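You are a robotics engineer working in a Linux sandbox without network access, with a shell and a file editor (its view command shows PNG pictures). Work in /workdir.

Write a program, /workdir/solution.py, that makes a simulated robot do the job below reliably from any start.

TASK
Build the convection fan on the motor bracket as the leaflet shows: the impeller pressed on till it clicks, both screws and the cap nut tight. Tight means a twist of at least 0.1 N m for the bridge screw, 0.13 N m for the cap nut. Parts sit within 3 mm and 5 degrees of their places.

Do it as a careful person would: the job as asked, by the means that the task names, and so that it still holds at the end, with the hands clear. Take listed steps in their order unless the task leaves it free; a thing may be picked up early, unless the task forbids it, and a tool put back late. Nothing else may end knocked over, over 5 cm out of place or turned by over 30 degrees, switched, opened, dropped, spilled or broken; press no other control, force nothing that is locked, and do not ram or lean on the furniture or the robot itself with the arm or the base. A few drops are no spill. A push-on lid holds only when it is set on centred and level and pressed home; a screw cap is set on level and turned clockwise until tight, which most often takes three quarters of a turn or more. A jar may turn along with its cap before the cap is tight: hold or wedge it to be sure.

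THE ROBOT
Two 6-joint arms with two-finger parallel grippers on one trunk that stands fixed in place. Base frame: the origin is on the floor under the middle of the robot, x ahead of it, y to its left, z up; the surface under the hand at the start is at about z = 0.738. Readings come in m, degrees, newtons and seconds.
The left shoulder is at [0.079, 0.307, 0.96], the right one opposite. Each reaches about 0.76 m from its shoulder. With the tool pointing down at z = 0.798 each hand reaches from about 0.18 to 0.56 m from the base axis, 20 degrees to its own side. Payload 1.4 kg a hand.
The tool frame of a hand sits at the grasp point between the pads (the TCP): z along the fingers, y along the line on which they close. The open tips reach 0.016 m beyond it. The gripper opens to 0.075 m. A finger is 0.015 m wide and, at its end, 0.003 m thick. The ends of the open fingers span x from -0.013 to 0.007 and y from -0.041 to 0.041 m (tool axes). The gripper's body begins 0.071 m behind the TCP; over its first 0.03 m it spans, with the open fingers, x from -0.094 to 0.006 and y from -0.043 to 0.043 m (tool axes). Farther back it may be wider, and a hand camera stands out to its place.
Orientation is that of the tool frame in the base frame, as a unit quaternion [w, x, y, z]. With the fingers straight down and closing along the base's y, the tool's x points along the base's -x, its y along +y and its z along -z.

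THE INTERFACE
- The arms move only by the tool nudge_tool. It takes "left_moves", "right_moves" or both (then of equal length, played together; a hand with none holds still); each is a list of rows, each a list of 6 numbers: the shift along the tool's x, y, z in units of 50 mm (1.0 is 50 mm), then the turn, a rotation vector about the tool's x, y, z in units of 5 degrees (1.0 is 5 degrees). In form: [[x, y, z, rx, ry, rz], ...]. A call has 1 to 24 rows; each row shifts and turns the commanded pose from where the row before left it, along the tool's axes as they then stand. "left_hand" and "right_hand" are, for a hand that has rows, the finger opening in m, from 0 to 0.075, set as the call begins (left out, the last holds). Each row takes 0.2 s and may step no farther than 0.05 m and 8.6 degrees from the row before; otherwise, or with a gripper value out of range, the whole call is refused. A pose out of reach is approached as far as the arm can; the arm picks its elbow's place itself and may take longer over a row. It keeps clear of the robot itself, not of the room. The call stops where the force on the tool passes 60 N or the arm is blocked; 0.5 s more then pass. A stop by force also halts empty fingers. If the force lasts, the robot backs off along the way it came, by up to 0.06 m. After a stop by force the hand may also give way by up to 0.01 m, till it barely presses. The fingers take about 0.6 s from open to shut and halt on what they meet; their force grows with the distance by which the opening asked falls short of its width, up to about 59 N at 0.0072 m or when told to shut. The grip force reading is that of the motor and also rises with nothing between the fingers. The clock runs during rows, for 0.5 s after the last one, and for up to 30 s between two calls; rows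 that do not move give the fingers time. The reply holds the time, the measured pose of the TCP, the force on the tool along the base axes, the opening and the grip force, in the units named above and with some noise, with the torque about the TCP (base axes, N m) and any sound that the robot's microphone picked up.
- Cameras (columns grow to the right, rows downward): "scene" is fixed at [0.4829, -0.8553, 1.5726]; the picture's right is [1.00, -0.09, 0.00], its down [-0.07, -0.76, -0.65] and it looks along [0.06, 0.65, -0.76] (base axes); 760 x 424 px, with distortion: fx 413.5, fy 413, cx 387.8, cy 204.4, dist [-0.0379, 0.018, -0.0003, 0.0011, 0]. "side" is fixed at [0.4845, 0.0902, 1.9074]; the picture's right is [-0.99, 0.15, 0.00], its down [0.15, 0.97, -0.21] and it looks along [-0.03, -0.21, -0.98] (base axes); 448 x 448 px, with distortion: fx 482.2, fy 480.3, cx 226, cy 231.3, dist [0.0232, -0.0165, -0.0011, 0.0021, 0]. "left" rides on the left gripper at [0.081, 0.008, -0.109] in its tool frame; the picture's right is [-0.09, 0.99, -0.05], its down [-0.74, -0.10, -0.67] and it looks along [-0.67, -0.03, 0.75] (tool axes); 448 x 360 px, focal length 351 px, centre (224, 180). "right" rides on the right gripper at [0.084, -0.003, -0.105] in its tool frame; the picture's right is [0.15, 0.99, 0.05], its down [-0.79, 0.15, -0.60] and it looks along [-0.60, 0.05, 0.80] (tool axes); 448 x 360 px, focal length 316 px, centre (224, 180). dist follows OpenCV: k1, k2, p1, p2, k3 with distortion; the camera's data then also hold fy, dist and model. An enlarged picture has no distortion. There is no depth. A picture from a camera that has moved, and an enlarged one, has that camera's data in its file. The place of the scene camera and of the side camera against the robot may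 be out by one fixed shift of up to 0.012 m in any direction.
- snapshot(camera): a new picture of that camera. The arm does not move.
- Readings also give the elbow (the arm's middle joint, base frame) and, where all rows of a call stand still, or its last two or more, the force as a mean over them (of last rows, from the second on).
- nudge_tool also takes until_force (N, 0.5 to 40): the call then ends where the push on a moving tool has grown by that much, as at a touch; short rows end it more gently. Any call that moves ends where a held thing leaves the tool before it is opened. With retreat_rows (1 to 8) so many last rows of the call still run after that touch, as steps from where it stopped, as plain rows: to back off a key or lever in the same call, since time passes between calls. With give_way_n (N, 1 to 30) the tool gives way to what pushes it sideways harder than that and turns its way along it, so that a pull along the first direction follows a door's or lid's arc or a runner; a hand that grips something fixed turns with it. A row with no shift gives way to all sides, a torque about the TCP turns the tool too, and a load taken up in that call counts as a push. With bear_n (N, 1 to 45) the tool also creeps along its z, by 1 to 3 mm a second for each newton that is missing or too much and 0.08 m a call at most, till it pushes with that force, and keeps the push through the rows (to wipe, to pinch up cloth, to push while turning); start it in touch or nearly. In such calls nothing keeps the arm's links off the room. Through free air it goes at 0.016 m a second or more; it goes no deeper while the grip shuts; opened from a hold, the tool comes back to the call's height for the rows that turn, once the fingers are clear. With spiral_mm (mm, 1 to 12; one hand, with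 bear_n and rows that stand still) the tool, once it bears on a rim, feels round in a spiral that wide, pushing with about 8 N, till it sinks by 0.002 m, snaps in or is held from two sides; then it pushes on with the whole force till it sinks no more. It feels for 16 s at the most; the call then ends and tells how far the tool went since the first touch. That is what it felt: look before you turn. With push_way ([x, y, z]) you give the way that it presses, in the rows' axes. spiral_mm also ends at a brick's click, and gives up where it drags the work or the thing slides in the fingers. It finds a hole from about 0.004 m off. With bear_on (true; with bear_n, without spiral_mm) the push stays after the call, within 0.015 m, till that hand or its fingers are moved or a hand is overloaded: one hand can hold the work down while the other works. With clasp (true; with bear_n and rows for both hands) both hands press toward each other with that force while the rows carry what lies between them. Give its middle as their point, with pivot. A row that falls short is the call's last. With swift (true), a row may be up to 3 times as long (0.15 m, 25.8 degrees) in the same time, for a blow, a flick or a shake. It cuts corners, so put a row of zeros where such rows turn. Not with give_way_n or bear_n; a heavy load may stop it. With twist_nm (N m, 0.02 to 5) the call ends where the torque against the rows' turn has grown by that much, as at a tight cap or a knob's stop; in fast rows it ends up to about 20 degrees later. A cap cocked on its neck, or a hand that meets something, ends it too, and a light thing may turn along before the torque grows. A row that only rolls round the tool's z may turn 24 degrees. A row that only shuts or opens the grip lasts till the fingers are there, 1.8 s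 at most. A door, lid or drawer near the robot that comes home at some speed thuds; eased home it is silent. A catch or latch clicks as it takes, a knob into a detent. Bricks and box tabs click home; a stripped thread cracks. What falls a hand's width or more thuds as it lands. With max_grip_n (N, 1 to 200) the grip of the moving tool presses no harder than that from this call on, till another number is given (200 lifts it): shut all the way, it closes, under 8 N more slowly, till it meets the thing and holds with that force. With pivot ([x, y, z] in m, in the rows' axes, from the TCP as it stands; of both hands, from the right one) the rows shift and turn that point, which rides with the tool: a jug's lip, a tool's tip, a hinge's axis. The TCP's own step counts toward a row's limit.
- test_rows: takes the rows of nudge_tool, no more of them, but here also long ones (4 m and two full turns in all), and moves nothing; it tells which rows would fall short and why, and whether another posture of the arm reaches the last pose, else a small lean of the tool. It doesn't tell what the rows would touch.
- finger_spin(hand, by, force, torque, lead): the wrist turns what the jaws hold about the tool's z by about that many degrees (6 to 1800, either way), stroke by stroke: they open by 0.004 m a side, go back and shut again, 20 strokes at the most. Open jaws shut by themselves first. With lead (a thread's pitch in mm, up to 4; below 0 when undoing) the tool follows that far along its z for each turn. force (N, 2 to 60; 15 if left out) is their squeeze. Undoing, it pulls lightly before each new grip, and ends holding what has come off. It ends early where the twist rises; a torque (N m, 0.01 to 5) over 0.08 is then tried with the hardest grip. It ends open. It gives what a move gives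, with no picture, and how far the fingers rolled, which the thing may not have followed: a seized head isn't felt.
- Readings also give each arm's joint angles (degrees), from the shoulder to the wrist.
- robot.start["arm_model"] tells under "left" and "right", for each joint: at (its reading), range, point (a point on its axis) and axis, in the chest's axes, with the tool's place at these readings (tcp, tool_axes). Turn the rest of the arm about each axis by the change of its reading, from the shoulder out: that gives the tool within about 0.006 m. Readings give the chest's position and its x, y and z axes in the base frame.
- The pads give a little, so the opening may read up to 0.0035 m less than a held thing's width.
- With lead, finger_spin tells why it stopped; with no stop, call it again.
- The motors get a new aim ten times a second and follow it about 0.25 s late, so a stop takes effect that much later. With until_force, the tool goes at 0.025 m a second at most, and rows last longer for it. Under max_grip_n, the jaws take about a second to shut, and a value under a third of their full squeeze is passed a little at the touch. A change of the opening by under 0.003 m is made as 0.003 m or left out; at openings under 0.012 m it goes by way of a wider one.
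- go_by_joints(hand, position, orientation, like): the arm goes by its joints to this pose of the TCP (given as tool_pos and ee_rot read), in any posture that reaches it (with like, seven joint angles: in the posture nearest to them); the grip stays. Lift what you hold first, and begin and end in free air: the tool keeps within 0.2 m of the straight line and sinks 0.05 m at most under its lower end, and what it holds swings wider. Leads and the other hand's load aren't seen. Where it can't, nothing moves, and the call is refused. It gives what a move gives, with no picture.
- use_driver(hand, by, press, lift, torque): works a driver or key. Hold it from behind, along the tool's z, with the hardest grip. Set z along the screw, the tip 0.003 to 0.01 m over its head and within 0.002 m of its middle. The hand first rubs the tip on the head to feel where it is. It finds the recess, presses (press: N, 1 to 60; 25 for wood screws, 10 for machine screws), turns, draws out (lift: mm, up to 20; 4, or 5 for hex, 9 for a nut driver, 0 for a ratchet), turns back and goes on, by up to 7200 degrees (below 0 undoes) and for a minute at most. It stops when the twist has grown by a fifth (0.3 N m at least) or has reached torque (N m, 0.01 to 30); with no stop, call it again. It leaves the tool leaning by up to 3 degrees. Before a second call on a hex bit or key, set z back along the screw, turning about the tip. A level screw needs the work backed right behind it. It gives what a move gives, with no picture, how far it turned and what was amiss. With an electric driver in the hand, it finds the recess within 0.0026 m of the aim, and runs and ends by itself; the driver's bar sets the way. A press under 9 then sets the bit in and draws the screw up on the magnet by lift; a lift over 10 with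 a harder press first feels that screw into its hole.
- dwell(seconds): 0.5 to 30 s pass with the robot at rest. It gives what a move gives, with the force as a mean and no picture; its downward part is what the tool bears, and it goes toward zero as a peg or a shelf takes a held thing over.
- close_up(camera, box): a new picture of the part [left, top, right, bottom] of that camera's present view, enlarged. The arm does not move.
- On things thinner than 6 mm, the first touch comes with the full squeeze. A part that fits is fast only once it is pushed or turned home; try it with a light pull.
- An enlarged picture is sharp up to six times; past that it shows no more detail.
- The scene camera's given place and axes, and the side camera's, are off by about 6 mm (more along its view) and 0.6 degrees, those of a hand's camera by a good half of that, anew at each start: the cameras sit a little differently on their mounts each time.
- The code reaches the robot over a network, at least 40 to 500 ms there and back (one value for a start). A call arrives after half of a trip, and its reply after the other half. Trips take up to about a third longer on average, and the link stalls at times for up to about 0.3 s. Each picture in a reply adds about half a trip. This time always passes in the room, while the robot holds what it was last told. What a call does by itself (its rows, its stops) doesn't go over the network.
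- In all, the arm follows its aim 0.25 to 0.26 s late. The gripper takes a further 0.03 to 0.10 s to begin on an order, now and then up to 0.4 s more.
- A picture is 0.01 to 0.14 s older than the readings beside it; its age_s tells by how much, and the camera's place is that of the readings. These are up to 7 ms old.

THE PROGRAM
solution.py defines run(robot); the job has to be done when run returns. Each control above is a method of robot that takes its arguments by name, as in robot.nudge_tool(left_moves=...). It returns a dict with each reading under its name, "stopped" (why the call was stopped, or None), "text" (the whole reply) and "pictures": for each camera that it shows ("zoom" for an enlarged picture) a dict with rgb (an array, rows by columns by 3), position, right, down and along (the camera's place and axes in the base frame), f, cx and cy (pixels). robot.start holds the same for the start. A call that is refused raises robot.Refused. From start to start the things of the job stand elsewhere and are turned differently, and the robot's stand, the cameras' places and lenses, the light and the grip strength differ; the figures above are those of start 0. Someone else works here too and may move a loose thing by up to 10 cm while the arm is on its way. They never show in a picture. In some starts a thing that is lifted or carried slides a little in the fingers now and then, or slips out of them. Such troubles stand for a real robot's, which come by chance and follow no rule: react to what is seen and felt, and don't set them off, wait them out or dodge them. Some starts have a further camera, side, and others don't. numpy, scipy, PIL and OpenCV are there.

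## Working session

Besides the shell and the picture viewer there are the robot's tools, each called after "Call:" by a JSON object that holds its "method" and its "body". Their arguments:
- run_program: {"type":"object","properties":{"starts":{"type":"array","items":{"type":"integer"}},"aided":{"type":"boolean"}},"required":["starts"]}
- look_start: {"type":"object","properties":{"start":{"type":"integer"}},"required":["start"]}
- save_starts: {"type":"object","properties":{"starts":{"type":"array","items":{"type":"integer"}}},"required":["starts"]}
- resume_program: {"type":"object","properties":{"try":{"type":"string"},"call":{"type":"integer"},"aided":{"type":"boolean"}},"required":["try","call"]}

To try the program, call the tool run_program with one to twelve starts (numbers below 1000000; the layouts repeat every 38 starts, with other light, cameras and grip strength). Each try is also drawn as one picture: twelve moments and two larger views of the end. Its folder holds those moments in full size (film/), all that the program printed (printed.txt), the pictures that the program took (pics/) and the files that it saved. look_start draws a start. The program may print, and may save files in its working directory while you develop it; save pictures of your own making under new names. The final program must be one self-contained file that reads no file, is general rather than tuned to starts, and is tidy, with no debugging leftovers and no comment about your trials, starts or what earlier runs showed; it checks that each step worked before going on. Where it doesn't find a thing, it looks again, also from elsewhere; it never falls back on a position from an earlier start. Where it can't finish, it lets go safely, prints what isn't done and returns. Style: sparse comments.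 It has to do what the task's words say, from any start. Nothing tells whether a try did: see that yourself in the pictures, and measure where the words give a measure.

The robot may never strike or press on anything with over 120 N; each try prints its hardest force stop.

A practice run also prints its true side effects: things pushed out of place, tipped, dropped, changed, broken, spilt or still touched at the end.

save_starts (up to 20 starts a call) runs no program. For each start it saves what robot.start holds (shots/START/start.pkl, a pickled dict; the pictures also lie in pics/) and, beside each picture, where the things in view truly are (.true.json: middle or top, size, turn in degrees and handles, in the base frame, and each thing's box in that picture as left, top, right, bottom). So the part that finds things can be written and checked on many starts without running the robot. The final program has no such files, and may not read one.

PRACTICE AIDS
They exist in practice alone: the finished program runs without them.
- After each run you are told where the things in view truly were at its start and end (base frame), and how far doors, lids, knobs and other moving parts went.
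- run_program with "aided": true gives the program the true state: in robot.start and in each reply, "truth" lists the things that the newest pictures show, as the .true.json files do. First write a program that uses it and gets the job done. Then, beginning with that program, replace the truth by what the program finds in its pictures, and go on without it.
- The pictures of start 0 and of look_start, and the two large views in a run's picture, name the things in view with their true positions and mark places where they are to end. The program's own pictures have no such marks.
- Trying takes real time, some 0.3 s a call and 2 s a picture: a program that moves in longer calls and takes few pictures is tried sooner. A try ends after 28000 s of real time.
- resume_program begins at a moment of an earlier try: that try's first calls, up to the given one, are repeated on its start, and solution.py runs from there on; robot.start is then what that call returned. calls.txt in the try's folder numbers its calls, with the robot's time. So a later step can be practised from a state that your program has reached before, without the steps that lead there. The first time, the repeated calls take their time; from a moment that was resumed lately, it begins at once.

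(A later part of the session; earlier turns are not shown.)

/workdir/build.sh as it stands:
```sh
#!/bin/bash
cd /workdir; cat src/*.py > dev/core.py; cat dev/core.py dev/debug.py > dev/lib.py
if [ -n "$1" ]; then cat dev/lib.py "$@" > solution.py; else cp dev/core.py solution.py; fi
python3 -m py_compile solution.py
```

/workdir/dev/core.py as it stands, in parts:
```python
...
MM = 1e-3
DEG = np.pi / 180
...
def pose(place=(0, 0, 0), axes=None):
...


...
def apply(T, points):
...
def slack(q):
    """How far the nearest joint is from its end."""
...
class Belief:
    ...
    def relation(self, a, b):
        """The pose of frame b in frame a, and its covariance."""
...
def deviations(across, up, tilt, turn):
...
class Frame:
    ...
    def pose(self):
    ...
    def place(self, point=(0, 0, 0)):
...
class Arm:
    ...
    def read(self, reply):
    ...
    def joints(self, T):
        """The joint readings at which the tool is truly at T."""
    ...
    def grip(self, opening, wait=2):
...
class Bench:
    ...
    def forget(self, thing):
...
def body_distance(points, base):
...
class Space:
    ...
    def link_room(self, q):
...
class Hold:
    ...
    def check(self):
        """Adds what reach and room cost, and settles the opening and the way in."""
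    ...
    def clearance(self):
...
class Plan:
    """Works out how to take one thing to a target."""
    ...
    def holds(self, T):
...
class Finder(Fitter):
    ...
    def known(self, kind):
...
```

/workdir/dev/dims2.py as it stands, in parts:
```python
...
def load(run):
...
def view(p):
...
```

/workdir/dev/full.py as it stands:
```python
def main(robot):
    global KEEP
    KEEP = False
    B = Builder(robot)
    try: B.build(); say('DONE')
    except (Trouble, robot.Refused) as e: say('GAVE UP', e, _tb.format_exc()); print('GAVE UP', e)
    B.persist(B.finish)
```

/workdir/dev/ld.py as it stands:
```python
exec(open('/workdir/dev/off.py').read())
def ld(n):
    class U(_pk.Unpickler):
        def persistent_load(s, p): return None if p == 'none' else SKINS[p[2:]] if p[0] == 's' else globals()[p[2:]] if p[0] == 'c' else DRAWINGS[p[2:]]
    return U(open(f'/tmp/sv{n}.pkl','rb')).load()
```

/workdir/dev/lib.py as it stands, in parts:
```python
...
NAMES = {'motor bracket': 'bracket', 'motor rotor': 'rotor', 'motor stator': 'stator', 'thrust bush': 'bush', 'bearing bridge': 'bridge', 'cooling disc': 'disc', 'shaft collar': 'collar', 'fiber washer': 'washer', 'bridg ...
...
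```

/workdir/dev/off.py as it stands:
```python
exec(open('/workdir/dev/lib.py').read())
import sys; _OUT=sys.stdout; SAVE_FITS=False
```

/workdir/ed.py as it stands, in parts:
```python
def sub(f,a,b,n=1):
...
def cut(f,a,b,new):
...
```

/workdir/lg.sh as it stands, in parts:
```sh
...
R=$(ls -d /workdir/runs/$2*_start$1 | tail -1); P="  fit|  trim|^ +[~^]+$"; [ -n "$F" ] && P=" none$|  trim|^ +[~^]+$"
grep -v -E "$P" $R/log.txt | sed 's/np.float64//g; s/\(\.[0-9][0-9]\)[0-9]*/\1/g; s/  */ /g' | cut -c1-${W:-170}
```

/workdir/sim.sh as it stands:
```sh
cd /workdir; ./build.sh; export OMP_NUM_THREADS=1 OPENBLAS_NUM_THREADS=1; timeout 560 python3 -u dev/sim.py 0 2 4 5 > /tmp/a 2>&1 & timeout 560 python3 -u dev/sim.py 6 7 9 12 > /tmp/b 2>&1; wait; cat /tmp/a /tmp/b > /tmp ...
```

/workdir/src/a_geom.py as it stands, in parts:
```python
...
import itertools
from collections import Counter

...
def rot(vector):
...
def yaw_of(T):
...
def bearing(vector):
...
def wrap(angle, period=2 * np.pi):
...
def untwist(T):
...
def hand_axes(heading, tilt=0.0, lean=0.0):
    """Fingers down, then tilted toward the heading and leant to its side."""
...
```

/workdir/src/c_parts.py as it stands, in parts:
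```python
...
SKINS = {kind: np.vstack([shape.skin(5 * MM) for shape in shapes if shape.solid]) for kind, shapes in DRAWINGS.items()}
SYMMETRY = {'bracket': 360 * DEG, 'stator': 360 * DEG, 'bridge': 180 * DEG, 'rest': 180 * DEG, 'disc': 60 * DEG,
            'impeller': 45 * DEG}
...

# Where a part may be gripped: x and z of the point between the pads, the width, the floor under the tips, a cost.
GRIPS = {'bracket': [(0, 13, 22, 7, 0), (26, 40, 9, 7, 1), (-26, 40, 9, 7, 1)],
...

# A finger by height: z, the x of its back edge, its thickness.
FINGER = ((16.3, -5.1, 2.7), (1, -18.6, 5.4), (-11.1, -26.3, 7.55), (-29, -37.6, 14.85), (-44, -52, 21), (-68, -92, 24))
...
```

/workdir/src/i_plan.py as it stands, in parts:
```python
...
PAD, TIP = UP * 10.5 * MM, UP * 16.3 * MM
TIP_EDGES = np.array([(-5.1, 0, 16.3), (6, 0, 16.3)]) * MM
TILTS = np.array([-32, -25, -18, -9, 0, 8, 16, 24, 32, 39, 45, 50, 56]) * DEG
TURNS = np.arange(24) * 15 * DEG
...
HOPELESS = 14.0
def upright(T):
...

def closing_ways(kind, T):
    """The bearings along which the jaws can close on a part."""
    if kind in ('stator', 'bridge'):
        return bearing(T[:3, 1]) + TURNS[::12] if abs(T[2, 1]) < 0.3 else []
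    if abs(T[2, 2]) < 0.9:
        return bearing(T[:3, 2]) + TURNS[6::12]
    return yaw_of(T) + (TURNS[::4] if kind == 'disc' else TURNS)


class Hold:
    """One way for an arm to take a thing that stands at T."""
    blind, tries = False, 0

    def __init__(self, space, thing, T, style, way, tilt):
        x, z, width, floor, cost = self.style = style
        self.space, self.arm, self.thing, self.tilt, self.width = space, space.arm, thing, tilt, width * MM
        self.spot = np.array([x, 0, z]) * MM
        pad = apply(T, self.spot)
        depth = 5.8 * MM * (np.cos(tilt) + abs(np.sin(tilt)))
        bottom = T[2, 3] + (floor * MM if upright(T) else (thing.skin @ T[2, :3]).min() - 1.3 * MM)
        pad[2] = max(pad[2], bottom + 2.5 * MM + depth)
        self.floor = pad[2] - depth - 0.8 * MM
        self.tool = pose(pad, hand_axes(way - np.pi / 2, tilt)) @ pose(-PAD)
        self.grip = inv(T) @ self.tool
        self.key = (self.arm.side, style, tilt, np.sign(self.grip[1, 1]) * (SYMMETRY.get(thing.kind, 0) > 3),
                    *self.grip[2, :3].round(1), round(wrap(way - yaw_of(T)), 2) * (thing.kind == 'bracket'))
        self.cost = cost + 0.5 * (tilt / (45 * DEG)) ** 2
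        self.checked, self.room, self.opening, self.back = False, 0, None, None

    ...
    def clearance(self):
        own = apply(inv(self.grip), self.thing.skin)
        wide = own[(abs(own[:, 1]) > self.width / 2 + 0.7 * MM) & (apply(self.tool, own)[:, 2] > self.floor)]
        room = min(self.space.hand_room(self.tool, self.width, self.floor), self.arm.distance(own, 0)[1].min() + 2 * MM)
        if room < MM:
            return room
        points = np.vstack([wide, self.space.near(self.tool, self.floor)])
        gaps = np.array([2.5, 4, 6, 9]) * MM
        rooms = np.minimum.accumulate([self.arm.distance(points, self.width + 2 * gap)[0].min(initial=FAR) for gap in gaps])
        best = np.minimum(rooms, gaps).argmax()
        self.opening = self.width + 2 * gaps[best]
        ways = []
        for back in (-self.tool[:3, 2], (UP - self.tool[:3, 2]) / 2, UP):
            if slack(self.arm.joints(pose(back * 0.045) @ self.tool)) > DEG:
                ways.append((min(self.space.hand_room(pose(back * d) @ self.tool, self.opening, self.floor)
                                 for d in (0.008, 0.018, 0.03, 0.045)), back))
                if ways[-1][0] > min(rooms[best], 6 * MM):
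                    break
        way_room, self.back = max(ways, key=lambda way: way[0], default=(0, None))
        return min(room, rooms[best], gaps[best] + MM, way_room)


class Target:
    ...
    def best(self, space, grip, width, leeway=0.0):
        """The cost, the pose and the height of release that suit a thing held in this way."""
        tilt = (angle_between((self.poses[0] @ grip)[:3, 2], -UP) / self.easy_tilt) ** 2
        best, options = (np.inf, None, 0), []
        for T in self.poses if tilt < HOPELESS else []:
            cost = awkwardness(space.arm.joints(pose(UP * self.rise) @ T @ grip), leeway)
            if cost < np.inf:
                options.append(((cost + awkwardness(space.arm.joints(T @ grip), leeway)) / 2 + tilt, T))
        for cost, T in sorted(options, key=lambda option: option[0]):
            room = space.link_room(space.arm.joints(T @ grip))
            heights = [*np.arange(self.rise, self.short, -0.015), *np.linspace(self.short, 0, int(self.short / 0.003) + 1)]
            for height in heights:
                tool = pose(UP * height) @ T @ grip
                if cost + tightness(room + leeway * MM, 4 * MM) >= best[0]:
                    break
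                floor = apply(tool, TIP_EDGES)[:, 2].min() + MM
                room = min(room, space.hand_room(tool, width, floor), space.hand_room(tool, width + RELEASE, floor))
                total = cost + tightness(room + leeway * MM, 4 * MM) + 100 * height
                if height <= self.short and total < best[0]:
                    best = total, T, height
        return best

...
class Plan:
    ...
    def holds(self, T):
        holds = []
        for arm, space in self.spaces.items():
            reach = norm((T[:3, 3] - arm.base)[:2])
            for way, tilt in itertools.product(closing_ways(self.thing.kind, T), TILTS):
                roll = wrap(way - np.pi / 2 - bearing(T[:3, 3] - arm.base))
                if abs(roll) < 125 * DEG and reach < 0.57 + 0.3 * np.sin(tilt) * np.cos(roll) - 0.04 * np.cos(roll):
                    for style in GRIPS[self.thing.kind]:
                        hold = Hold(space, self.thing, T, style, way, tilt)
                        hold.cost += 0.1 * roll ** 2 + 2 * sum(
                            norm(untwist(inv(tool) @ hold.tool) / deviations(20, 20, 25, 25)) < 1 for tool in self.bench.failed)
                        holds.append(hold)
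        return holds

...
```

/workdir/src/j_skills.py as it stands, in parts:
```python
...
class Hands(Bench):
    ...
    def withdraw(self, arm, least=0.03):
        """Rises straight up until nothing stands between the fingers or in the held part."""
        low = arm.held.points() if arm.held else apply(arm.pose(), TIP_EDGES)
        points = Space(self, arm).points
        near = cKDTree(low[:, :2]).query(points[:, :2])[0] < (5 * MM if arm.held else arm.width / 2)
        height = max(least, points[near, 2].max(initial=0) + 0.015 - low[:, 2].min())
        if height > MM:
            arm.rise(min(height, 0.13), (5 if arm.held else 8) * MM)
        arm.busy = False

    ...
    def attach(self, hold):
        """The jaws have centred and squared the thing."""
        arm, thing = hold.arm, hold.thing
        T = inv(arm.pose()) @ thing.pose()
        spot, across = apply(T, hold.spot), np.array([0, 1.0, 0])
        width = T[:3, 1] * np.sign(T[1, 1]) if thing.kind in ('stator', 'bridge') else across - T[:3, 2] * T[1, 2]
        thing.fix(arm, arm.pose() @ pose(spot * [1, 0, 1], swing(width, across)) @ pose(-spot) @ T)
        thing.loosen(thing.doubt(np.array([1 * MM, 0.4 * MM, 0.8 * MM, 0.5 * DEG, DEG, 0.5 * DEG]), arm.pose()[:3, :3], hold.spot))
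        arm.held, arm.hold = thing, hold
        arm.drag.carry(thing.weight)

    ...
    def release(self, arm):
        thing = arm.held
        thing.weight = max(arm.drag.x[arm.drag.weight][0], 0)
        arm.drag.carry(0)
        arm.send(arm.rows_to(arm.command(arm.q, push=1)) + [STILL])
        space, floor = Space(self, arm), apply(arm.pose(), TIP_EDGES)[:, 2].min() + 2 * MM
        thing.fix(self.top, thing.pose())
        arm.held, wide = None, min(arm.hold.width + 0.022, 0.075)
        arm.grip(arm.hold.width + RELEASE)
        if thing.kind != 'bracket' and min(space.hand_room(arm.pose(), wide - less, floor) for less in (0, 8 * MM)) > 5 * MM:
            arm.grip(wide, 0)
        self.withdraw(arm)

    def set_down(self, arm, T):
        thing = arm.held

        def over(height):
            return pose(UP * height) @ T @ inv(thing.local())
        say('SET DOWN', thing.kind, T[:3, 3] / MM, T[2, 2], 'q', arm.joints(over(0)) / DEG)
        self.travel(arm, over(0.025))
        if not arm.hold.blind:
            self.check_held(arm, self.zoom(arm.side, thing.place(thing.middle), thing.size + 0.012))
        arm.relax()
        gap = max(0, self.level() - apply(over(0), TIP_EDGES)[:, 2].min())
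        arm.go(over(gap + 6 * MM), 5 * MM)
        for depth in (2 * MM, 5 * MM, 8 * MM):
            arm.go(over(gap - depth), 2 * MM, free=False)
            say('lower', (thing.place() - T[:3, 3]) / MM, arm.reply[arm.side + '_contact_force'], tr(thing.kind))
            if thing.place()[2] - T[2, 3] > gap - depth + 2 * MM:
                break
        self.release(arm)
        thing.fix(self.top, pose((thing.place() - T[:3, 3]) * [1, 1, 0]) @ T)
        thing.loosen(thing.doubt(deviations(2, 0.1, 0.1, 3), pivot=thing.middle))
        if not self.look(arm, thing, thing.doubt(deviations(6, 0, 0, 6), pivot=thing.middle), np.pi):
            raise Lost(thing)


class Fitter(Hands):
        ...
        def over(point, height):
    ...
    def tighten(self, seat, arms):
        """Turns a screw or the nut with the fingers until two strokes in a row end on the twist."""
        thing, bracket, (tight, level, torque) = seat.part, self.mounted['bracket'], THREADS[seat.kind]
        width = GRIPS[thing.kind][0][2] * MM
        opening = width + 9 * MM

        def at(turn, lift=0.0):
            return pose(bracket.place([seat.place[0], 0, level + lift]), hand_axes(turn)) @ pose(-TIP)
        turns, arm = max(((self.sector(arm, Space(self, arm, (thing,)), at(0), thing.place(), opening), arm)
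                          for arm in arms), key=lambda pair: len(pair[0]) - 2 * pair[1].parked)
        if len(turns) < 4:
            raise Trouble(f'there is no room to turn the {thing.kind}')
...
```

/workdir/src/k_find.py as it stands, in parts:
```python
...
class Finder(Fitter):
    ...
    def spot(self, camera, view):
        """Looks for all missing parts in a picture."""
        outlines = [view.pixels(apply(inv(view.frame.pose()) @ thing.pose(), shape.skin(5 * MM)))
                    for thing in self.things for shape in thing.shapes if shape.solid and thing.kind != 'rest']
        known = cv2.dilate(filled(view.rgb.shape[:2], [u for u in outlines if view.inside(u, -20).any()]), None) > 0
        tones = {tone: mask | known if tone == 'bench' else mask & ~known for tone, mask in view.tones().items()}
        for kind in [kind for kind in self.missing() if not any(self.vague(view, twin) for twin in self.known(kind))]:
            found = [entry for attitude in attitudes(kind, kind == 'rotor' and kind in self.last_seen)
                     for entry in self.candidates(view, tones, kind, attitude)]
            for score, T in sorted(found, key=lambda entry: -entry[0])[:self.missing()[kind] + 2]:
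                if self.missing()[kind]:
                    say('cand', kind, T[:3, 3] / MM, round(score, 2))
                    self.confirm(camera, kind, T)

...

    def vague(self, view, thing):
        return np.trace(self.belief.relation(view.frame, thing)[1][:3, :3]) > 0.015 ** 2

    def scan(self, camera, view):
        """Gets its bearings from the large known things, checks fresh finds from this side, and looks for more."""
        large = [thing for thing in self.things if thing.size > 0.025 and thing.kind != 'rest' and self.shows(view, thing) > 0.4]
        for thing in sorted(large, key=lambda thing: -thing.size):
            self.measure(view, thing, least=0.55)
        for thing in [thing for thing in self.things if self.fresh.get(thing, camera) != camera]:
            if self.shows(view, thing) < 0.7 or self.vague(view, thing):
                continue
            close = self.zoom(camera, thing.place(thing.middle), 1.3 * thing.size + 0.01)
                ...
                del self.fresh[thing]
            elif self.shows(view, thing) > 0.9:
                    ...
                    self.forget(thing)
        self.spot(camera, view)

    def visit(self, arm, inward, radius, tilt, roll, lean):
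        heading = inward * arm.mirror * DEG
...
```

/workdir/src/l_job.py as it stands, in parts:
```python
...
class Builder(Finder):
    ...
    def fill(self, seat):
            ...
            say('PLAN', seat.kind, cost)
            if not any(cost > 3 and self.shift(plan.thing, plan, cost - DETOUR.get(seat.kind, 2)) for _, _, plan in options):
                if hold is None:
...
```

```bash
cd /workdir && cat > /tmp/u.py <<'E'
exec(open('/workdir/dev/ld.py').read())
B,_,TP,lev=ld(5)
for t in B.known('short spacer'):
    print(t.place()/MM,[T[:3,3]/MM for k,T in TP if k==t.kind])
    P=Plan(B,t,None); H=P.holds(t.pose()); H.sort(key=lambda h:-slack(h.arm.joints(h.tool)))
    for A in B.arms:
      for h in [h for h in H if h.arm is A][:4]: print(h.arm.side,round(h.tilt/DEG),h.arm.joints(h.tool)/DEG,h.clearance()/MM,h.space.link_room(h.arm.joints(h.tool))/MM, body_distance(apply(h.tool,A.corners),A.base).min()/MM)
import json,glob
L=[]
for n in range(20):
    s=_pk.load(open(f'shots/{n}/start.pkl','rb')); seen={}
    for f in glob.glob(f'shots/{n}/pics/*.true.json'):
        d=json.load(open(f)); d=d if isinstance(d,list) else d.get('things',d)
        for t in d:
            if t['name'] in NAMES: seen[(t['name'],tuple(t.get('centre') or t.get('middle')))]=1
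    for k,c in seen: L.append((round(min(np.hypot(c[0]-.079,c[1]-y) for y in(.307,-.307)),3),n,NAMES[k],c[:2]))
L.sort(); print(*L[:14],sep='\n'); print(*L[-12:],sep='\n'); print(sorted(L,key=lambda e:e[3][0])[:8])
E
python3 /tmp/u.py | sed 's/np.float64//g'
```

```text
[ 562.74 -205.03  737.79] [array([455.  , 245.  , 740.15]), array([ 560.  , -202.  ,  740.15])]
left 56 [-44.41  82.08 -53.27   3.56   3.06  -1.17] -11.253285053223978 103.37166559090508 246.98144755354417
left 56 [-47.49  84.71 -59.14   8.02 -11.83 -11.58] -11.253285053223978 103.89172951705221 225.4006777708747
left 56 [-41.37  86.79 -63.31  10.44  17.91   9.35] -11.253285053223978 103.0535548565789 277.8140688657344
left 56 [-36.67  91.66 -76.42  32.44  44.11  36.3 ] -11.463849822018231 49.17480080904314 338.18644739711505
right 39 [  8.1   44.04  13.76  -7.64 -13.29 -19.11] -0.03852775536345582 129.76337726643223 231.23372431260802
right 39 [13.42 43.78 14.33 -8.47  8.63  8.84] -0.006612561494707958 130.01371300419135 210.58127385542386
right 39 [15.84 45.27 10.38 -2.15 18.88 23.47] 0.126566272466537 130.00212969466878 213.13981228787932
right 39 [ 10.74  43.39  15.44 -10.29  -2.37  -5.09] 0.30755424613326116 129.92841259900862 215.19859901719988
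[ 562.78 -205.05  737.79] [array([455.  , 245.  , 740.15]), array([ 560.  , -202.  ,  740.15])]
left 56 [-43.55  82.53 -54.22   4.2    7.2    1.67] -11.253593219108122 103.26344302321127 254.68052672300155
left 56 [-46.66  83.23 -55.88   5.62  -7.76  -8.65] -11.253593219108122 103.73101164001534 230.37085988963906
left 50 [-50.92  90.1  -76.42  35.29 -31.38 -35.6 ] -0.003654153601519161 116.18684570267116 214.1016303765188
left 39 [-45.83  88.31 -76.43  38.16  -4.84 -10.21] 0.002725274814006917 131.47029116329873 246.56700715681063
right 39 [14.12 44.08 13.52 -7.18 11.57 12.77] -0.0036541536015469167 130.02127963845317 211.37466517754527
right 39 [  8.8   43.76  14.5   -8.81 -10.34 -15.19] 0.08395763995355104 129.81664522789544 225.75396815478953
right 39 [ 11.49  43.4   15.4  -10.23   0.69  -1.28] 0.10973887346504146 129.96007064170817 212.7924385228655
right 32 [11.33 46.    6.18  3.42  0.27 -1.22] 0.10973887346504146 137.75731154160204 217.83401402220525
((0.153), 11, 'stator', (0.215, 0.376))
((0.169), 3, 'collar', (0.248, -0.306))
((0.186), 13, 'long spacer', (0.258, 0.256))
((0.189), 1, 'short spacer', (0.263, -0.265))
((0.19), 15, 'long spacer', (0.263, -0.356))
((0.191), 11, 'screw', (0.264, 0.259))
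((0.192), 19, 'screw', (0.27, 0.284))
((0.194), 1, 'washer', (0.272, -0.324))
((0.195), 19, 'short spacer', (0.237, -0.193))
((0.212), 12, 'short spacer', (0.283, -0.363))
((0.215), 18, 'long spacer', (0.29, -0.347))
((0.219), 14, 'screw', (0.296, 0.333))
((0.22), 11, 'washer', (0.278, 0.214))
((0.223), 12, 'nut', (0.302, -0.303))
((0.603), 10, 'washer', (0.632, -0.067))
((0.605), 8, 'impeller', (0.684, -0.299))
((0.608), 7, 'bracket', (0.65, -0.097))
((0.629), 10, 'stator', (0.652, 0.048))
((0.631), 8, 'long spacer', (0.645, -0.028))
((0.632), 12, 'screw', (0.636, -0.008))
((0.643), 17, 'collar', (0.675, -0.066))
((0.644), 8, 'short spacer', (0.695, -0.12))
((0.647), 16, 'long spacer', (0.691, -0.096))
((0.65), 9, 'long spacer', (0.715, 0.171))
((0.677), 7, 'rotor', (0.729, 0.117))
((0.699), 16, 'collar', (0.716, -0.019))
[((0.153), 11, 'stator', (0.215, 0.376)), ((0.195), 19, 'short spacer', (0.237, -0.193)), ((0.169), 3, 'collar', (0.248, -0.306)), ((0.186), 13, 'long spacer', (0.258, 0.256)), ((0.277), 11, 'disc', (0.262, 0.099)), ((0.189), 1, 'short spacer', (0.263, -0.265)), ((0.19), 15, 'long spacer', (0.263, -0.356)), ((0.191), 11, 'screw', (0.264, 0.259))]
```

```bash
cd /workdir && python3 - <<'E'
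from ed import *
cut('i_plan.py','def closing_ways','class Hold','''def tips(T, width):
    """The height of the lowest corner of the fingertips."""
    return apply(T, [(x, side * (width / 2 + 2.7 * MM), TIP[2]) for x in (-5.1 * MM, 6 * MM) for side in (1, -1)])[:, 2].min()


def closing_ways(kind, T):
    """The styles of grip for a part at T, each with a bearing along which the jaws close."""
    if kind in ('stator', 'bridge'):
        return list(itertools.product(GRIPS[kind], bearing(T[:3, 1]) + TURNS[::12])) if abs(T[2, 1]) < 0.3 else []
    if abs(T[2, 2]) > 0.9:
        return list(itertools.product(GRIPS[kind], yaw_of(T) + (TURNS[::4] if kind == 'disc' else TURNS)))
    length = SKINS[kind][:, 2].max() / MM
    if kind == 'rotor':
        more = [style._replace(lean=lean * DEG, cost=style.cost + 0.5) for style in GRIPS[kind][:2] for lean in (-28, 28)]
    else:
        more = [Style(0, length / 2, length, 0, 1.5, axis=2)]
    return [(style, bearing(T[:3, 2]) + turn) for style in GRIPS[kind] + more for turn in TURNS[6 * (style.axis != 2)::12]]


''')
sub('i_plan.py','''TIP_EDGES = np.array([(-5.1, 0, 16.3), (6, 0, 16.3)]) * MM
''','')
cut('i_plan.py','        x, z, width, floor, cost = self.style','        self.checked, self.room','''        self.space, self.arm, self.thing, self.style, self.tilt = space, space.arm, thing, style, tilt
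        self.spot, self.width = np.array([style.x, 0, style.z]) * MM, style.width * MM
        pad = apply(T, self.spot)
        bottom = T[2, 3] + (style.floor * MM if upright(T) else (thing.skin @ T[2, :3]).min() - 1.3 * MM)
        self.tool = pose(pad, rot(T[:3, 2] * style.lean) @ hand_axes(way - np.pi / 2, tilt)) @ pose(-PAD)
        self.tool[2, 3] += max(0, bottom + 2.5 * MM - tips(self.tool, self.width))
        self.floor, self.grip = tips(self.tool, self.width) - 0.8 * MM, inv(T) @ self.tool
        self.key = (self.arm.side, style, tilt, np.sign(self.grip[1, 1]) * (SYMMETRY.get(thing.kind, 0) > 3),
                    *self.grip[2, :3].round(1), round(wrap(way - yaw_of(T)), 2) * (thing.kind == 'bracket'))
        self.cost = style.cost + 0.5 * (tilt / (45 * DEG)) ** 2
''')
sub('i_plan.py','''        for T in self.poses if tilt < HOPELESS else []:''','''        for T in self.poses if tilt < HOPELESS and abs((self.poses[0] @ grip)[2, 1]) < 0.6 else []:''')
sub('i_plan.py','floor = apply(tool, TIP_EDGES)[:, 2].min() + MM','floor = tips(tool, width) + MM')
cut('i_plan.py','            for way, tilt in itertools.product(closing','        return holds','''            for (style, way), tilt in itertools.product(closing_ways(self.thing.kind, T), TILTS):
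                roll = wrap(way - np.pi / 2 - bearing(T[:3, 3] - arm.base))
                if abs(roll) < 125 * DEG and reach < 0.57 + (0.3 * np.sin(tilt) - 0.04) * np.cos(roll) + 0.2 * abs(style.lean):
                    hold = Hold(space, self.thing, T, style, way, tilt)
                    hold.cost += 0.1 * roll ** 2 + 2 * sum(
                        norm(untwist(inv(tool) @ hold.tool) / deviations(20, 20, 25, 25)) < 1 for tool in self.bench.failed)
                    holds.append(hold)
''')
sub('i_plan.py','reach = norm((T[:3, 3] - arm.base)[:2])','reach = norm((apply(T, self.thing.middle) - arm.base)[:2])')
sub('j_skills.py','apply(arm.pose(), TIP_EDGES)[:, 2].min() + 2 * MM','tips(arm.pose(), arm.width) + 2 * MM')
sub('j_skills.py','apply(over(0), TIP_EDGES)[:, 2].min()','tips(over(0), arm.width)')
sub('j_skills.py','apply(arm.pose(), TIP_EDGES)','apply(arm.pose(), [TIP])')
sub('j_skills.py',"""        width = T[:3, 1] * np.sign(T[1, 1]) if thing.kind in ('stator', 'bridge') else across - T[:3, 2] * T[1, 2]
""","""        axis = hold.style.axis
        width = T[:3, axis] * np.sign(T[1, axis]) if axis else across - T[:3, 2] * T[1, 2]
""")
sub('j_skills.py',"GRIPS[thing.kind][0][2] * MM","GRIPS[thing.kind][0].width * MM")
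cut('c_parts.py','# Where a part may be gripped','# A finger by','''# A style of grip: x and z of the point between the pads, the width, the floor under the tips, a cost,
# the part's axis that the jaws close along (if they do), and how far the hand leans round a lying part.
Style = namedtuple('Style', 'x z width floor cost axis lean', defaults=(0, 0, None, 0))
GRIPS = {'bracket': [Style(0, 13, 22, 7), Style(26, 40, 9, 7, 1), Style(-26, 40, 9, 7, 1)],
         'rotor': [Style(0, 53, 8), Style(0, 85, 6, 0, 1), Style(0, 25, 30, 0, 2)],
         'stator': [Style(16, 13, 54, axis=1)], 'bridge': [Style(x, 5, 22, 0, abs(x) / 28, 1) for x in (0, 14, -14)],
         'long spacer': [Style(0, 11, 16)], 'short spacer': [Style(0, 7, 16)], 'bush': [Style(0, 6, 16)],
         'collar': [Style(0, 7, 16)], 'screw': [Style(0, 13.8, 11)], 'disc': [Style(0, 7, 52, 0.5)],
         'impeller': [Style(0, 9, 24, 2)], 'washer': [Style(0, 2, 22, -3), Style(0, 2, 22, -1.5, 1)], 'nut': [Style(0, 7, 26.5)]}

''')
sub('a_geom.py','import Counter','import Counter, namedtuple')
sub('k_find.py','''        self.spot(camera, view)

''','''        for first, second in itertools.combinations(self.things, 2):
            if first.kind == second.kind and norm(first.place(first.middle) - second.place(second.middle)) < 8 * MM:
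                self.forget(second)
        self.spot(camera, view)

''')
sub('k_find.py','''    def vague(self, view, thing):
        return np.trace(self.belief.relation(view.frame, thing)[1][:3, :3]) > 0.015 ** 2
''','''    def blur(self, view, thing):
        return np.trace(self.belief.relation(view.frame, thing)[1][:3, :3]) ** 0.5
''')
sub('k_find.py','if not any(self.vague(view, twin) for twin','if all(self.blur(view, twin) < 0.012 for twin')
sub('k_find.py','self.vague(view, thing)','self.blur(view, thing) > 0.015')
sub('l_job.py',"""            if not any(cost > 3 and""","""            if not any(cost > 3 and""")
E
bash det.sh 2>&1 | grep end; bash sim.sh; grep -E "=====|FAIL|moves|screw" /tmp/sim.txt | grep -v PLAN | sed 's/np.float64//g; s/\(\.[0-9][0-9]\)[0-9]*/\1/g; s/  */ /g' | cut -c1-150 | grep -E -v "mount|prepare|pick"
```

```text
0 end {} 81 20 level -3.573679398134355 []
2 end {'long spacer': 1} 161 43 level -3.2247190838481377 [('screw', 17)]
4 end {} 85 26 level -1.8909571877561149 [('screw', 17), ('screw', 15)]
5 end {} 104 25 level -2.286147091766555 []
6 end {} 81 20 level -3.0503115940643255 []
7 end {} 174 45 level -4.5779179573886 [('screw', 15)]
9 end {} 94 27 level -1.5472117488666282 [('screw', 17)]
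12 end {} 106 30 level -3.019147134723066 []
===== 0
moves 3 rows 1195
===== 2
 43 halfway screw 1 7.5 inf
moves 4 rows 1348
===== 4
 38 halfway screw 2 2.35 inf
moves 3 rows 1420
===== 5
 51 halfway screw 8 1.19 inf
moves 4 rows 1427
===== 6
 38 halfway screw 8 1.22 inf
 38 halfway screw 0 inf inf
 38 TROUBLE the screw cannot be taken where it lies []
 38 halfway screw 0 inf inf
 38 TROUBLE the screw cannot be taken where it lies []
 39 halfway screw 0 inf inf
 39 TROUBLE the screw cannot be taken where it lies []
 39 halfway screw 0 inf inf
 39 TROUBLE the screw cannot be taken where it lies []
 39 FAIL Traceback (most recent call last):
Trouble: the screw cannot be taken where it lies
moves 3 rows 740
===== 7
moves 4 rows 1402
===== 9
moves 4 rows 1433
===== 12
 36 halfway screw 2 1.95 inf
 39 halfway screw 3 1.55 inf
moves 5 rows 1588
```

```bash
cd /workdir && cat > /tmp/u.py <<'E'
exec(open('/workdir/dev/ld.py').read())
for n in (6,2):
  B,_,TP,lev=ld(n)
  t=max(B.known('screw'),key=lambda t:t.place()[0])
  print(t.place()/MM,bearing(t.pose()[:3,2])/DEG)
  P=Plan(B,t,None); H=P.holds(t.pose()); H.sort(key=lambda h:-slack(h.arm.joints(h.tool)))
  for h in H[:8]: print(h.arm.side,h.style.axis,round(h.tilt/DEG),h.arm.joints(h.tool)/DEG,h.clearance()/MM,h.space.link_room(h.arm.joints(h.tool))/MM,h.check())
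E
python3 /tmp/u.py | sed 's/np.float64//g'; python3 -c "
import pickle; s=pickle.load(open('shots/0/start.pkl','rb')); print(s['arm_model']['right']['range'])"
```

```text
[667.24 167.12 729.35] -62.24621294928973
left 2 56 [-20.68  70.38 -28.21   3.94 -36.73 -34.26] -15.856074327775023 98.24322635201736 inf
left 2 50 [-19.49  72.47 -36.77  15.83 -32.53 -36.69] -4.743211373226863 110.26073328285473 inf
left None 56 [ -3.21  77.42 -43.72  18.28  46.93  41.41] -15.856074327775023 96.06956301939988 inf
left 2 45 [-18.48  75.87 -46.66  26.52 -28.94 -38.19] 0.9862573101019623 118.99802283136088 inf
left None 50 [ -4.48  81.49 -55.94  31.43  42.09  44.05] 0.6921836830291487 108.3788939414994 inf
left 2 24 [-14.15  87.07 -76.05  60.92 -13.77 -40.73] 0.0 138.11344932961939 inf
left None 32 [ -8.55  87.79 -76.05  57.73  27.16  47.74] 0.0 132.6779589035571 inf
left 2 32 [-15.78  87.78 -76.05  54.17 -19.5  -40.37] 0.0 134.49145755784636 inf
[631.72 196.38 740.35] 104.14264968401035
left 2 56 [-15.25  58.18  -1.48 -14.7  -24.49 -16.28] -11.90633784961223 16.74037533345693 inf
left 2 50 [-14.4   58.72  -7.95  -2.84 -21.9  -18.03] -11.855337200281438 25.089231062417007 inf
left 2 45 [-13.68  60.16 -14.57   7.15 -19.66 -19.2 ] -11.065073736205855 33.49356372308722 inf
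left 2 39 [-12.81  63.23 -24.35  19.52 -16.91 -20.26] -5.035964984775765 43.514230372777575 inf
left 2 32 [-11.82  69.4  -39.87  35.38 -13.69 -21.08] 1.4987854431807341 129.3302899684719 5.213780766384475
left 2 24 [-10.72  86.   -75.77  62.02 -10.06 -21.54] 1.498785443180741 135.439804983898 inf
left None 56 [  2.62  90.65 -75.77  62.48  54.2   71.29] -10.38904498760484 91.88943015650933 inf
left None 50 [  1.14  89.25 -75.77  65.46  48.15  71.62] 0.0 104.07159098014911 inf
[[-148.0, 173.0], [-88.0, 118.0], [0.0, 0.0], [2.0, 175.0], [-88.0, 88.0], [2.0, 178.0], [-118.0, 118.0]]
```

```bash
cd /workdir && sed -i 's|self.width / 2 + 0.7 \* MM|self.width / 2 + 1.5 * MM|' src/i_plan.py && sed -i 's/^def main(robot):/LIMIT = 1500\ndef main(robot):/' dev/full.py && ./build.sh dev/full.py
```

```text
(no output)
```

Call:
{"method": "run_program", "body": {"starts": [1,3,8,10,11,16], "aided": true}}

```text
start 1: the program ran to its end; ended at 1066 s after 686 calls; force stops 0; side effects: none; picture: runs/036_start1/film.png
truly, at the start (base frame, m): motor bracket middle [0.436, -0.187, 0.764], turned 14.0 degrees; long spacer middle [0.51, 0.034, 0.743], turned -102.0 degrees; short spacer middle [0.263, -0.265, 0.741], turned -142.0 degrees; long spacer middle [0.564, -0.216, 0.743], turned -2.0 degrees; short spacer middle [0.306, -0.421, 0.741], turned -109.0 degrees; motor rotor middle [0.404, 0.12, 0.795], turned -72.0 degrees; motor stator middle [0.459, -0.027, 0.75], turned -132.0 degrees; thrust bush middle [0.566, 0.203, 0.74], turned -174.0 degrees; bearing bridge middle [0.311, -0.133, 0.74], turned 23.0 degrees; cooling disc middle [0.528, -0.287, 0.741], turned 175.0 degrees; shaft collar middle [0.317, -0.359, 0.741], turned -96.0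 degrees; fiber washer middle [0.272, -0.324, 0.751], turned -87.0 degrees; bridge screw middle [0.415, 0.183, 0.739], turned 18.0 degrees; bridge screw middle [0.36, 0.164, 0.739], turned 124.0 degrees; fan impeller middle [0.465, -0.417, 0.744], turned -4.0 degrees; cap nut middle [0.665, 0.22, 0.744], turned 19.0 degrees
truly, at the end (base frame, m): motor bracket middle [0.312, 0.046, 0.764], turned 30.0 degrees; long spacer middle [0.334, 0.059, 0.75], turned -98.0 degrees; short spacer middle [0.336, -0.275, 0.742], turned -174.0 degrees; long spacer middle [0.29, 0.033, 0.75], turned 10.0 degrees; short spacer middle [0.355, -0.053, 0.742], turned -111.0 degrees; motor rotor middle [0.311, 0.046, 0.802], turned -130.0 degrees; motor stator middle [0.326, 0.054, 0.773], turned 29.0 degrees; thrust bush middle [0.566, 0.203, 0.74], turned -174.0 degrees; bearing bridge middle [0.311, -0.133, 0.74], turned 23.0 degrees; cooling disc middle [0.528, -0.287, 0.741], turned 175.0 degrees; shaft collar middle [0.317, -0.359, 0.741], turned -96.0 degrees; fiber washer middle [0.272, -0.324, 0.751], turned -87.0 degrees; bridge screw middle [0.415, 0.183, 0.739], turned 18.0 degrees; bridge screw middle [0.36, 0.164, 0.739], turned 124.0 degrees; fan impeller middle [0.465, -0.417, 0.744], turned -4.0 degrees; cap nut middle [0.665, 0.22, 0.744], turned 19.0 degrees
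EXC olution.py", line 2185, in persist
    CHECKPOINT(self, pending)
    ~~~~~~~~~~^^^^^^^^^^^^^^^
  File "solution.py", line 2346, in CHECKPOINT
    if _time.time() - _T0 > LIMIT: raise SystemError('time limit')
                                   ^^^^^^^^^^^^^^^^^^^^^^^^^^^^^^^
SystemError: time limit

start 3: the program ran to its end; ended at 1135 s after 603 calls; force stops 0; side effects: the hand isn't clear of cf rotor; picture: runs/036_start3/film.png
truly, at the start (base frame, m): motor bracket middle [0.495, -0.157, 0.765], turned 21.0 degrees; long spacer middle [0.339, -0.292, 0.744], turned -108.0 degrees; short spacer middle [0.603, 0.25, 0.742], turned -43.0 degrees; long spacer middle [0.443, -0.32, 0.744], turned 149.0 degrees; short spacer middle [0.348, -0.115, 0.742], turned -149.0 degrees; motor rotor middle [0.564, -0.338, 0.796], turned 142.0 degrees; motor stator middle [0.456, 0.006, 0.751], turned 174.0 degrees; thrust bush middle [0.471, 0.074, 0.742], turned 174.0 degrees; bearing bridge middle [0.324, -0.208, 0.741], turned -29.0 degrees; cooling disc middle [0.321, -0.35, 0.742], turned -53.0 degrees; shaft collar middle [0.248, -0.306, 0.742], turned 117.0 degrees; fiber washer middle [0.497, -0.311, 0.75], turned 84.0 degrees; bridge screw middle [0.296, -0.114, 0.74], turned -9.0 degrees; bridge screw middle [0.522, 0.117, 0.74], turned 119.0 degrees; fan impeller middle [0.466, -0.486, 0.745], turned -53.0 degrees; cap nut middle [0.301, -0.087, 0.745], turned 114.0 degrees
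truly, at the end (base frame, m): motor bracket middle [0.36, 0.013, 0.765], turned 66.0 degrees; long spacer middle [0.35, -0.01, 0.751], turned -61.0 degrees; short spacer middle [0.371, 0.037, 0.785], turned 179.0 degrees; long spacer middle [0.37, 0.037, 0.751], turned -152.0 degrees; short spacer middle [0.35, -0.011, 0.785], turned -99.0 degrees; motor rotor middle [0.36, 0.013, 0.803], turned -159.0 degrees; motor stator middle [0.367, 0.028, 0.773], turned 66.0 degrees; thrust bush middle [0.36, 0.013, 0.785], turned 173.0 degrees; bearing bridge middle [0.36, 0.012, 0.795], turned 67.0 degrees; cooling disc middle [0.321, -0.35, 0.742], turned -53.0 degrees; shaft collar middle [0.248, -0.306, 0.742], turned 117.0 degrees; fiber washer middle [0.497, -0.311, 0.75], turned 84.0 degrees; bridge screw middle [0.349, -0.011, 0.796], turned -154.0 degrees; bridge screw middle [0.522, 0.117, 0.74], turned 119.0 degrees; fan impeller middle [0.466, -0.486, 0.745], turned -53.0 degrees; cap nut middle [0.301, -0.087, 0.745], turned 114.0 degrees
EXC olution.py", line 2185, in persist
    CHECKPOINT(self, pending)
    ~~~~~~~~~~^^^^^^^^^^^^^^^
  File "solution.py", line 2346, in CHECKPOINT
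    if _time.time() - _T0 > LIMIT: raise SystemError('time limit')
                                   ^^^^^^^^^^^^^^^^^^^^^^^^^^^^^^^
SystemError: time limit

start 8: the program ran to its end; ended at 1531 s after 772 calls; force stops 0; side effects: the hand isn't clear of cf rotor; picture: runs/036_start8/film.png
truly, at the start (base frame, m): motor bracket middle [0.553, 0.092, 0.777], turned 169.0 degrees; long spacer middle [0.645, -0.028, 0.756], turned 98.0 degrees; short spacer middle [0.408, -0.101, 0.754], turned 8.0 degrees; long spacer middle [0.413, 0.085, 0.756], turned -65.0 degrees; short spacer middle [0.695, -0.12, 0.754], turned -17.0 degrees; motor rotor middle [0.374, 0.175, 0.808], turned -105.0 degrees; motor stator middle [0.43, 0.468, 0.763], turned 13.0 degrees; thrust bush middle [0.438, 0.136, 0.754], turned 40.0 degrees; bearing bridge middle [0.546, -0.158, 0.753], turned 131.0 degrees; cooling disc middle [0.529, -0.012, 0.754], turned 107.0 degrees; shaft collar middle [0.537, -0.277, 0.754], turned -89.0 degrees; fiber washer middle [0.477, 0.228, 0.764], turned -50.0 degrees; bridge screw middle [0.344, 0.238, 0.752], turned -171.0 degrees; bridge screw middle [0.528, 0.225, 0.752], turned 75.0 degrees; fan impeller middle [0.684, -0.299, 0.757], turned 95.0 degrees; cap nut middle [0.423, -0.158, 0.757], turned -108.0 degrees
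truly, at the end (base frame, m): motor bracket middle [0.423, 0.103, 0.777], turned -128.0 degrees; long spacer middle [0.407, 0.082, 0.763], turned 119.0 degrees; short spacer middle [0.406, 0.082, 0.797], turned 29.0 degrees; long spacer middle [0.44, 0.123, 0.763], turned -44.0 degrees; short spacer middle [0.439, 0.122, 0.797], turned 23.0 degrees; motor rotor middle [0.423, 0.103, 0.815], turned -119.0 degrees; motor stator middle [0.413, 0.09, 0.785], turned -129.0 degrees; thrust bush middle [0.423, 0.102, 0.797], turned 32.0 degrees; bearing bridge middle [0.423, 0.104, 0.807], turned -128.0 degrees; cooling disc middle [0.529, -0.012, 0.754], turned 107.0 degrees; shaft collar middle [0.537, -0.277, 0.754], turned -89.0 degrees; fiber washer middle [0.477, 0.228, 0.764], turned -50.0 degrees; bridge screw middle [0.439, 0.123, 0.807], turned 125.0 degrees; bridge screw middle [0.528, 0.225, 0.752], turned 75.0 degrees; fan impeller middle [0.684, -0.299, 0.757], turned 95.0 degrees; cap nut middle [0.423, -0.158, 0.757], turned -108.0 degrees
EXC olution.py", line 2185, in persist
    CHECKPOINT(self, pending)
    ~~~~~~~~~~^^^^^^^^^^^^^^^
  File "solution.py", line 2346, in CHECKPOINT
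    if _time.time() - _T0 > LIMIT: raise SystemError('time limit')
                                   ^^^^^^^^^^^^^^^^^^^^^^^^^^^^^^^
SystemError: time limit

start 10: the program ran to its end; ended at 438 s after 236 calls; force stops 0; side effects: none; picture: runs/036_start10/film.png
truly, at the start (base frame, m): motor bracket middle [0.538, 0.036, 0.765], turned 97.0 degrees; long spacer middle [0.377, 0.396, 0.744], turned -122.0 degrees; short spacer middle [0.469, -0.37, 0.742], turned 19.0 degrees; long spacer middle [0.403, 0.101, 0.744], turned -165.0 degrees; short spacer middle [0.469, 0.241, 0.742], turned -85.0 degrees; motor rotor middle [0.398, 0.245, 0.796], turned -16.0 degrees; motor stator middle [0.652, 0.048, 0.751], turned -93.0 degrees; thrust bush middle [0.383, -0.081, 0.742], turned -137.0 degrees; bearing bridge middle [0.467, -0.231, 0.741], turned -93.0 degrees; cooling disc middle [0.434, -0.024, 0.742], turned 17.0 degrees; shaft collar middle [0.563, -0.177, 0.742], turned 9.0 degrees; fiber washer middle [0.632, -0.067, 0.751], turned 93.0 degrees; bridge screw middle [0.428, 0.291, 0.741], turned 42.0 degrees; bridge screw middle [0.351, 0.053, 0.741], turned -104.0 degrees; fan impeller middle [0.671, -0.321, 0.745], turned -59.0 degrees; cap nut middle [0.523, -0.075, 0.745], turned -49.0 degrees
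truly, at the end (base frame, m): motor bracket middle [0.433, 0.129, 0.765], turned 64.0 degrees; long spacer middle [0.443, 0.153, 0.751], turned -115.0 degrees; short spacer middle [0.469, -0.37, 0.742], turned 19.0 degrees; long spacer middle [0.422, 0.106, 0.751], turned -80.0 degrees; short spacer middle [0.469, 0.241, 0.742], turned -85.0 degrees; motor rotor middle [0.432, 0.129, 0.803], turned -29.0 degrees; motor stator middle [0.652, 0.048, 0.751], turned -93.0 degrees; thrust bush middle [0.383, -0.081, 0.742], turned -137.0 degrees; bearing bridge middle [0.467, -0.231, 0.741], turned -93.0 degrees; cooling disc middle [0.434, -0.024, 0.742], turned 17.0 degrees; shaft collar middle [0.563, -0.177, 0.742], turned 9.0 degrees; fiber washer middle [0.632, -0.067, 0.751], turned 93.0 degrees; bridge screw middle [0.429, 0.292, 0.741], turned 41.0 degrees; bridge screw middle [0.351, 0.053, 0.741], turned -104.0 degrees; fan impeller middle [0.671, -0.321, 0.745], turned -59.0 degrees; cap nut middle [0.523, -0.075, 0.745], turned -49.0 degrees
GAVE UP the stator cannot be taken where it lies

start 11: the program ran to its end; ended at 289 s after 226 calls; force stops 0; side effects: none; picture: runs/036_start11/film.png
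truly, at the start (base frame, m): motor bracket middle [0.412, 0.081, 0.76], turned 3.0 degrees; long spacer middle [0.548, -0.027, 0.739], turned 114.0 degrees; short spacer middle [0.462, -0.103, 0.737], turned -9.0 degrees; long spacer middle [0.267, -0.038, 0.739], turned -106.0 degrees; short spacer middle [0.265, 0.05, 0.737], turned -55.0 degrees; motor rotor middle [0.431, 0.344, 0.791], turned -44.0 degrees; motor stator middle [0.215, 0.376, 0.746], turned -55.0 degrees; thrust bush middle [0.399, -0.158, 0.736], turned -34.0 degrees; bearing bridge middle [0.348, -0.118, 0.736], turned 32.0 degrees; cooling disc middle [0.262, 0.099, 0.737], turned -155.0 degrees; shaft collar middle [0.487, -0.328, 0.737], turned 29.0 degrees; fiber washer middle [0.278, 0.214, 0.747], turned 96.0 degrees; bridge screw middle [0.395, 0.396, 0.735], turned -9.0 degrees; bridge screw middle [0.264, 0.259, 0.735], turned -37.0 degrees; fan impeller middle [0.616, -0.218, 0.74], turned -76.0 degrees; cap nut middle [0.329, -0.05, 0.74], turned 25.0 degrees
truly, at the end (base frame, m): motor bracket middle [0.412, 0.081, 0.76], turned 3.0 degrees; long spacer middle [0.548, -0.027, 0.739], turned 114.0 degrees; short spacer middle [0.462, -0.103, 0.737], turned -9.0 degrees; long spacer middle [0.267, -0.038, 0.739], turned -106.0 degrees; short spacer middle [0.265, 0.05, 0.737], turned -55.0 degrees; motor rotor middle [0.431, 0.344, 0.791], turned -44.0 degrees; motor stator middle [0.215, 0.376, 0.746], turned -55.0 degrees; thrust bush middle [0.399, -0.158, 0.736], turned -34.0 degrees; bearing bridge middle [0.348, -0.118, 0.736], turned 32.0 degrees; cooling disc middle [0.262, 0.099, 0.737], turned -155.0 degrees; shaft collar middle [0.487, -0.328, 0.737], turned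 29.0 degrees; fiber washer middle [0.278, 0.214, 0.747], turned 96.0 degrees; bridge screw middle [0.264, 0.259, 0.735], turned -37.0 degrees; fan impeller middle [0.616, -0.218, 0.74], turned -76.0 degrees; cap nut middle [0.329, -0.05, 0.74], turned 25.0 degrees; screw block middle [0.318, 0.427, 0.74], turned -41.0 degrees
truly, parts that move: way bar (green end pushed in: it drives in; red: o slides from -5 (shut) to 5 (open) mm: 5 at the start, 5 to 5 on the way, 5 at the end
GAVE UP the left arm finds no free way

start 16: the program ran to its end; ended at 2037 s after 1151 calls; force stops 0; side effects: none; picture: runs/036_start16/film.png
truly, at the start (base frame, m): motor bracket middle [0.561, 0.029, 0.76], turned -77.0 degrees; long spacer middle [0.691, -0.096, 0.739], turned -31.0 degrees; short spacer middle [0.431, 0.181, 0.737], turned -46.0 degrees; long spacer middle [0.421, 0.007, 0.739], turned -23.0 degrees; short spacer middle [0.47, 0.29, 0.737], turned -75.0 degrees; motor rotor middle [0.406, 0.078, 0.791], turned -33.0 degrees; motor stator middle [0.511, 0.186, 0.746], turned -53.0 degrees; thrust bush middle [0.353, 0.339, 0.736], turned -179.0 degrees; bearing bridge middle [0.377, 0.251, 0.736], turned -14.0 degrees; cooling disc middle [0.472, -0.055, 0.737], turned -168.0 degrees; shaft collar middle [0.716, -0.019, 0.737], turned 136.0 degrees; fiber washer middle [0.585, -0.13, 0.746], turned -116.0 degrees; bridge screw middle [0.384, 0.068, 0.735], turned -107.0 degrees; bridge screw middle [0.396, 0.342, 0.735], turned -139.0 degrees; fan impeller middle [0.524, -0.293, 0.74], turned -146.0 degrees; cap nut middle [0.339, 0.137, 0.74], turned 179.0 degrees
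truly, at the end (base frame, m): motor bracket middle [0.425, -0.111, 0.76], turned -61.0 degrees; long spacer middle [0.438, -0.133, 0.746], turned -38.0 degrees; short spacer middle [0.431, 0.181, 0.737], turned -46.0 degrees; long spacer middle [0.412, -0.088, 0.746], turned -111.0 degrees; short spacer middle [0.47, 0.29, 0.737], turned -75.0 degrees; motor rotor middle [0.425, -0.111, 0.798], turned -34.0 degrees; motor stator middle [0.433, -0.125, 0.769], turned -62.0 degrees; thrust bush middle [0.353, 0.339, 0.736], turned -179.0 degrees; bearing bridge middle [0.377, 0.251, 0.736], turned -14.0 degrees; cooling disc middle [0.432, -0.393, 0.737], turned 135.0 degrees; shaft collar middle [0.716, -0.019, 0.737], turned 136.0 degrees; fiber washer middle [0.585, -0.13, 0.746], turned -116.0 degrees; bridge screw middle [0.396, 0.342, 0.735], turned -139.0 degrees; fan impeller middle [0.524, -0.293, 0.74], turned -146.0 degrees; cap nut middle [0.339, 0.137, 0.74], turned 179.0 degrees; way bar (green end pushed in: it drives in; red: o middle [0.667, 0.364, 0.84], slid to 0.005 (shut -0.005, open 0.005)
truly, parts that move: way bar (green end pushed in: it drives in; red: o slides from -5 (shut) to 5 (open) mm: 5 at the start, 5 to 5 on the way, 5 at the end
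GAVE UP the stator is not to be found
EXC olution.py", line 2185, in persist
    CHECKPOINT(self, pending)
    ~~~~~~~~~~^^^^^^^^^^^^^^^
  File "solution.py", line 2346, in CHECKPOINT
    if _time.time() - _T0 > LIMIT: raise SystemError('time limit')
                                   ^^^^^^^^^^^^^^^^^^^^^^^^^^^^^^^
SystemError: time limit
```

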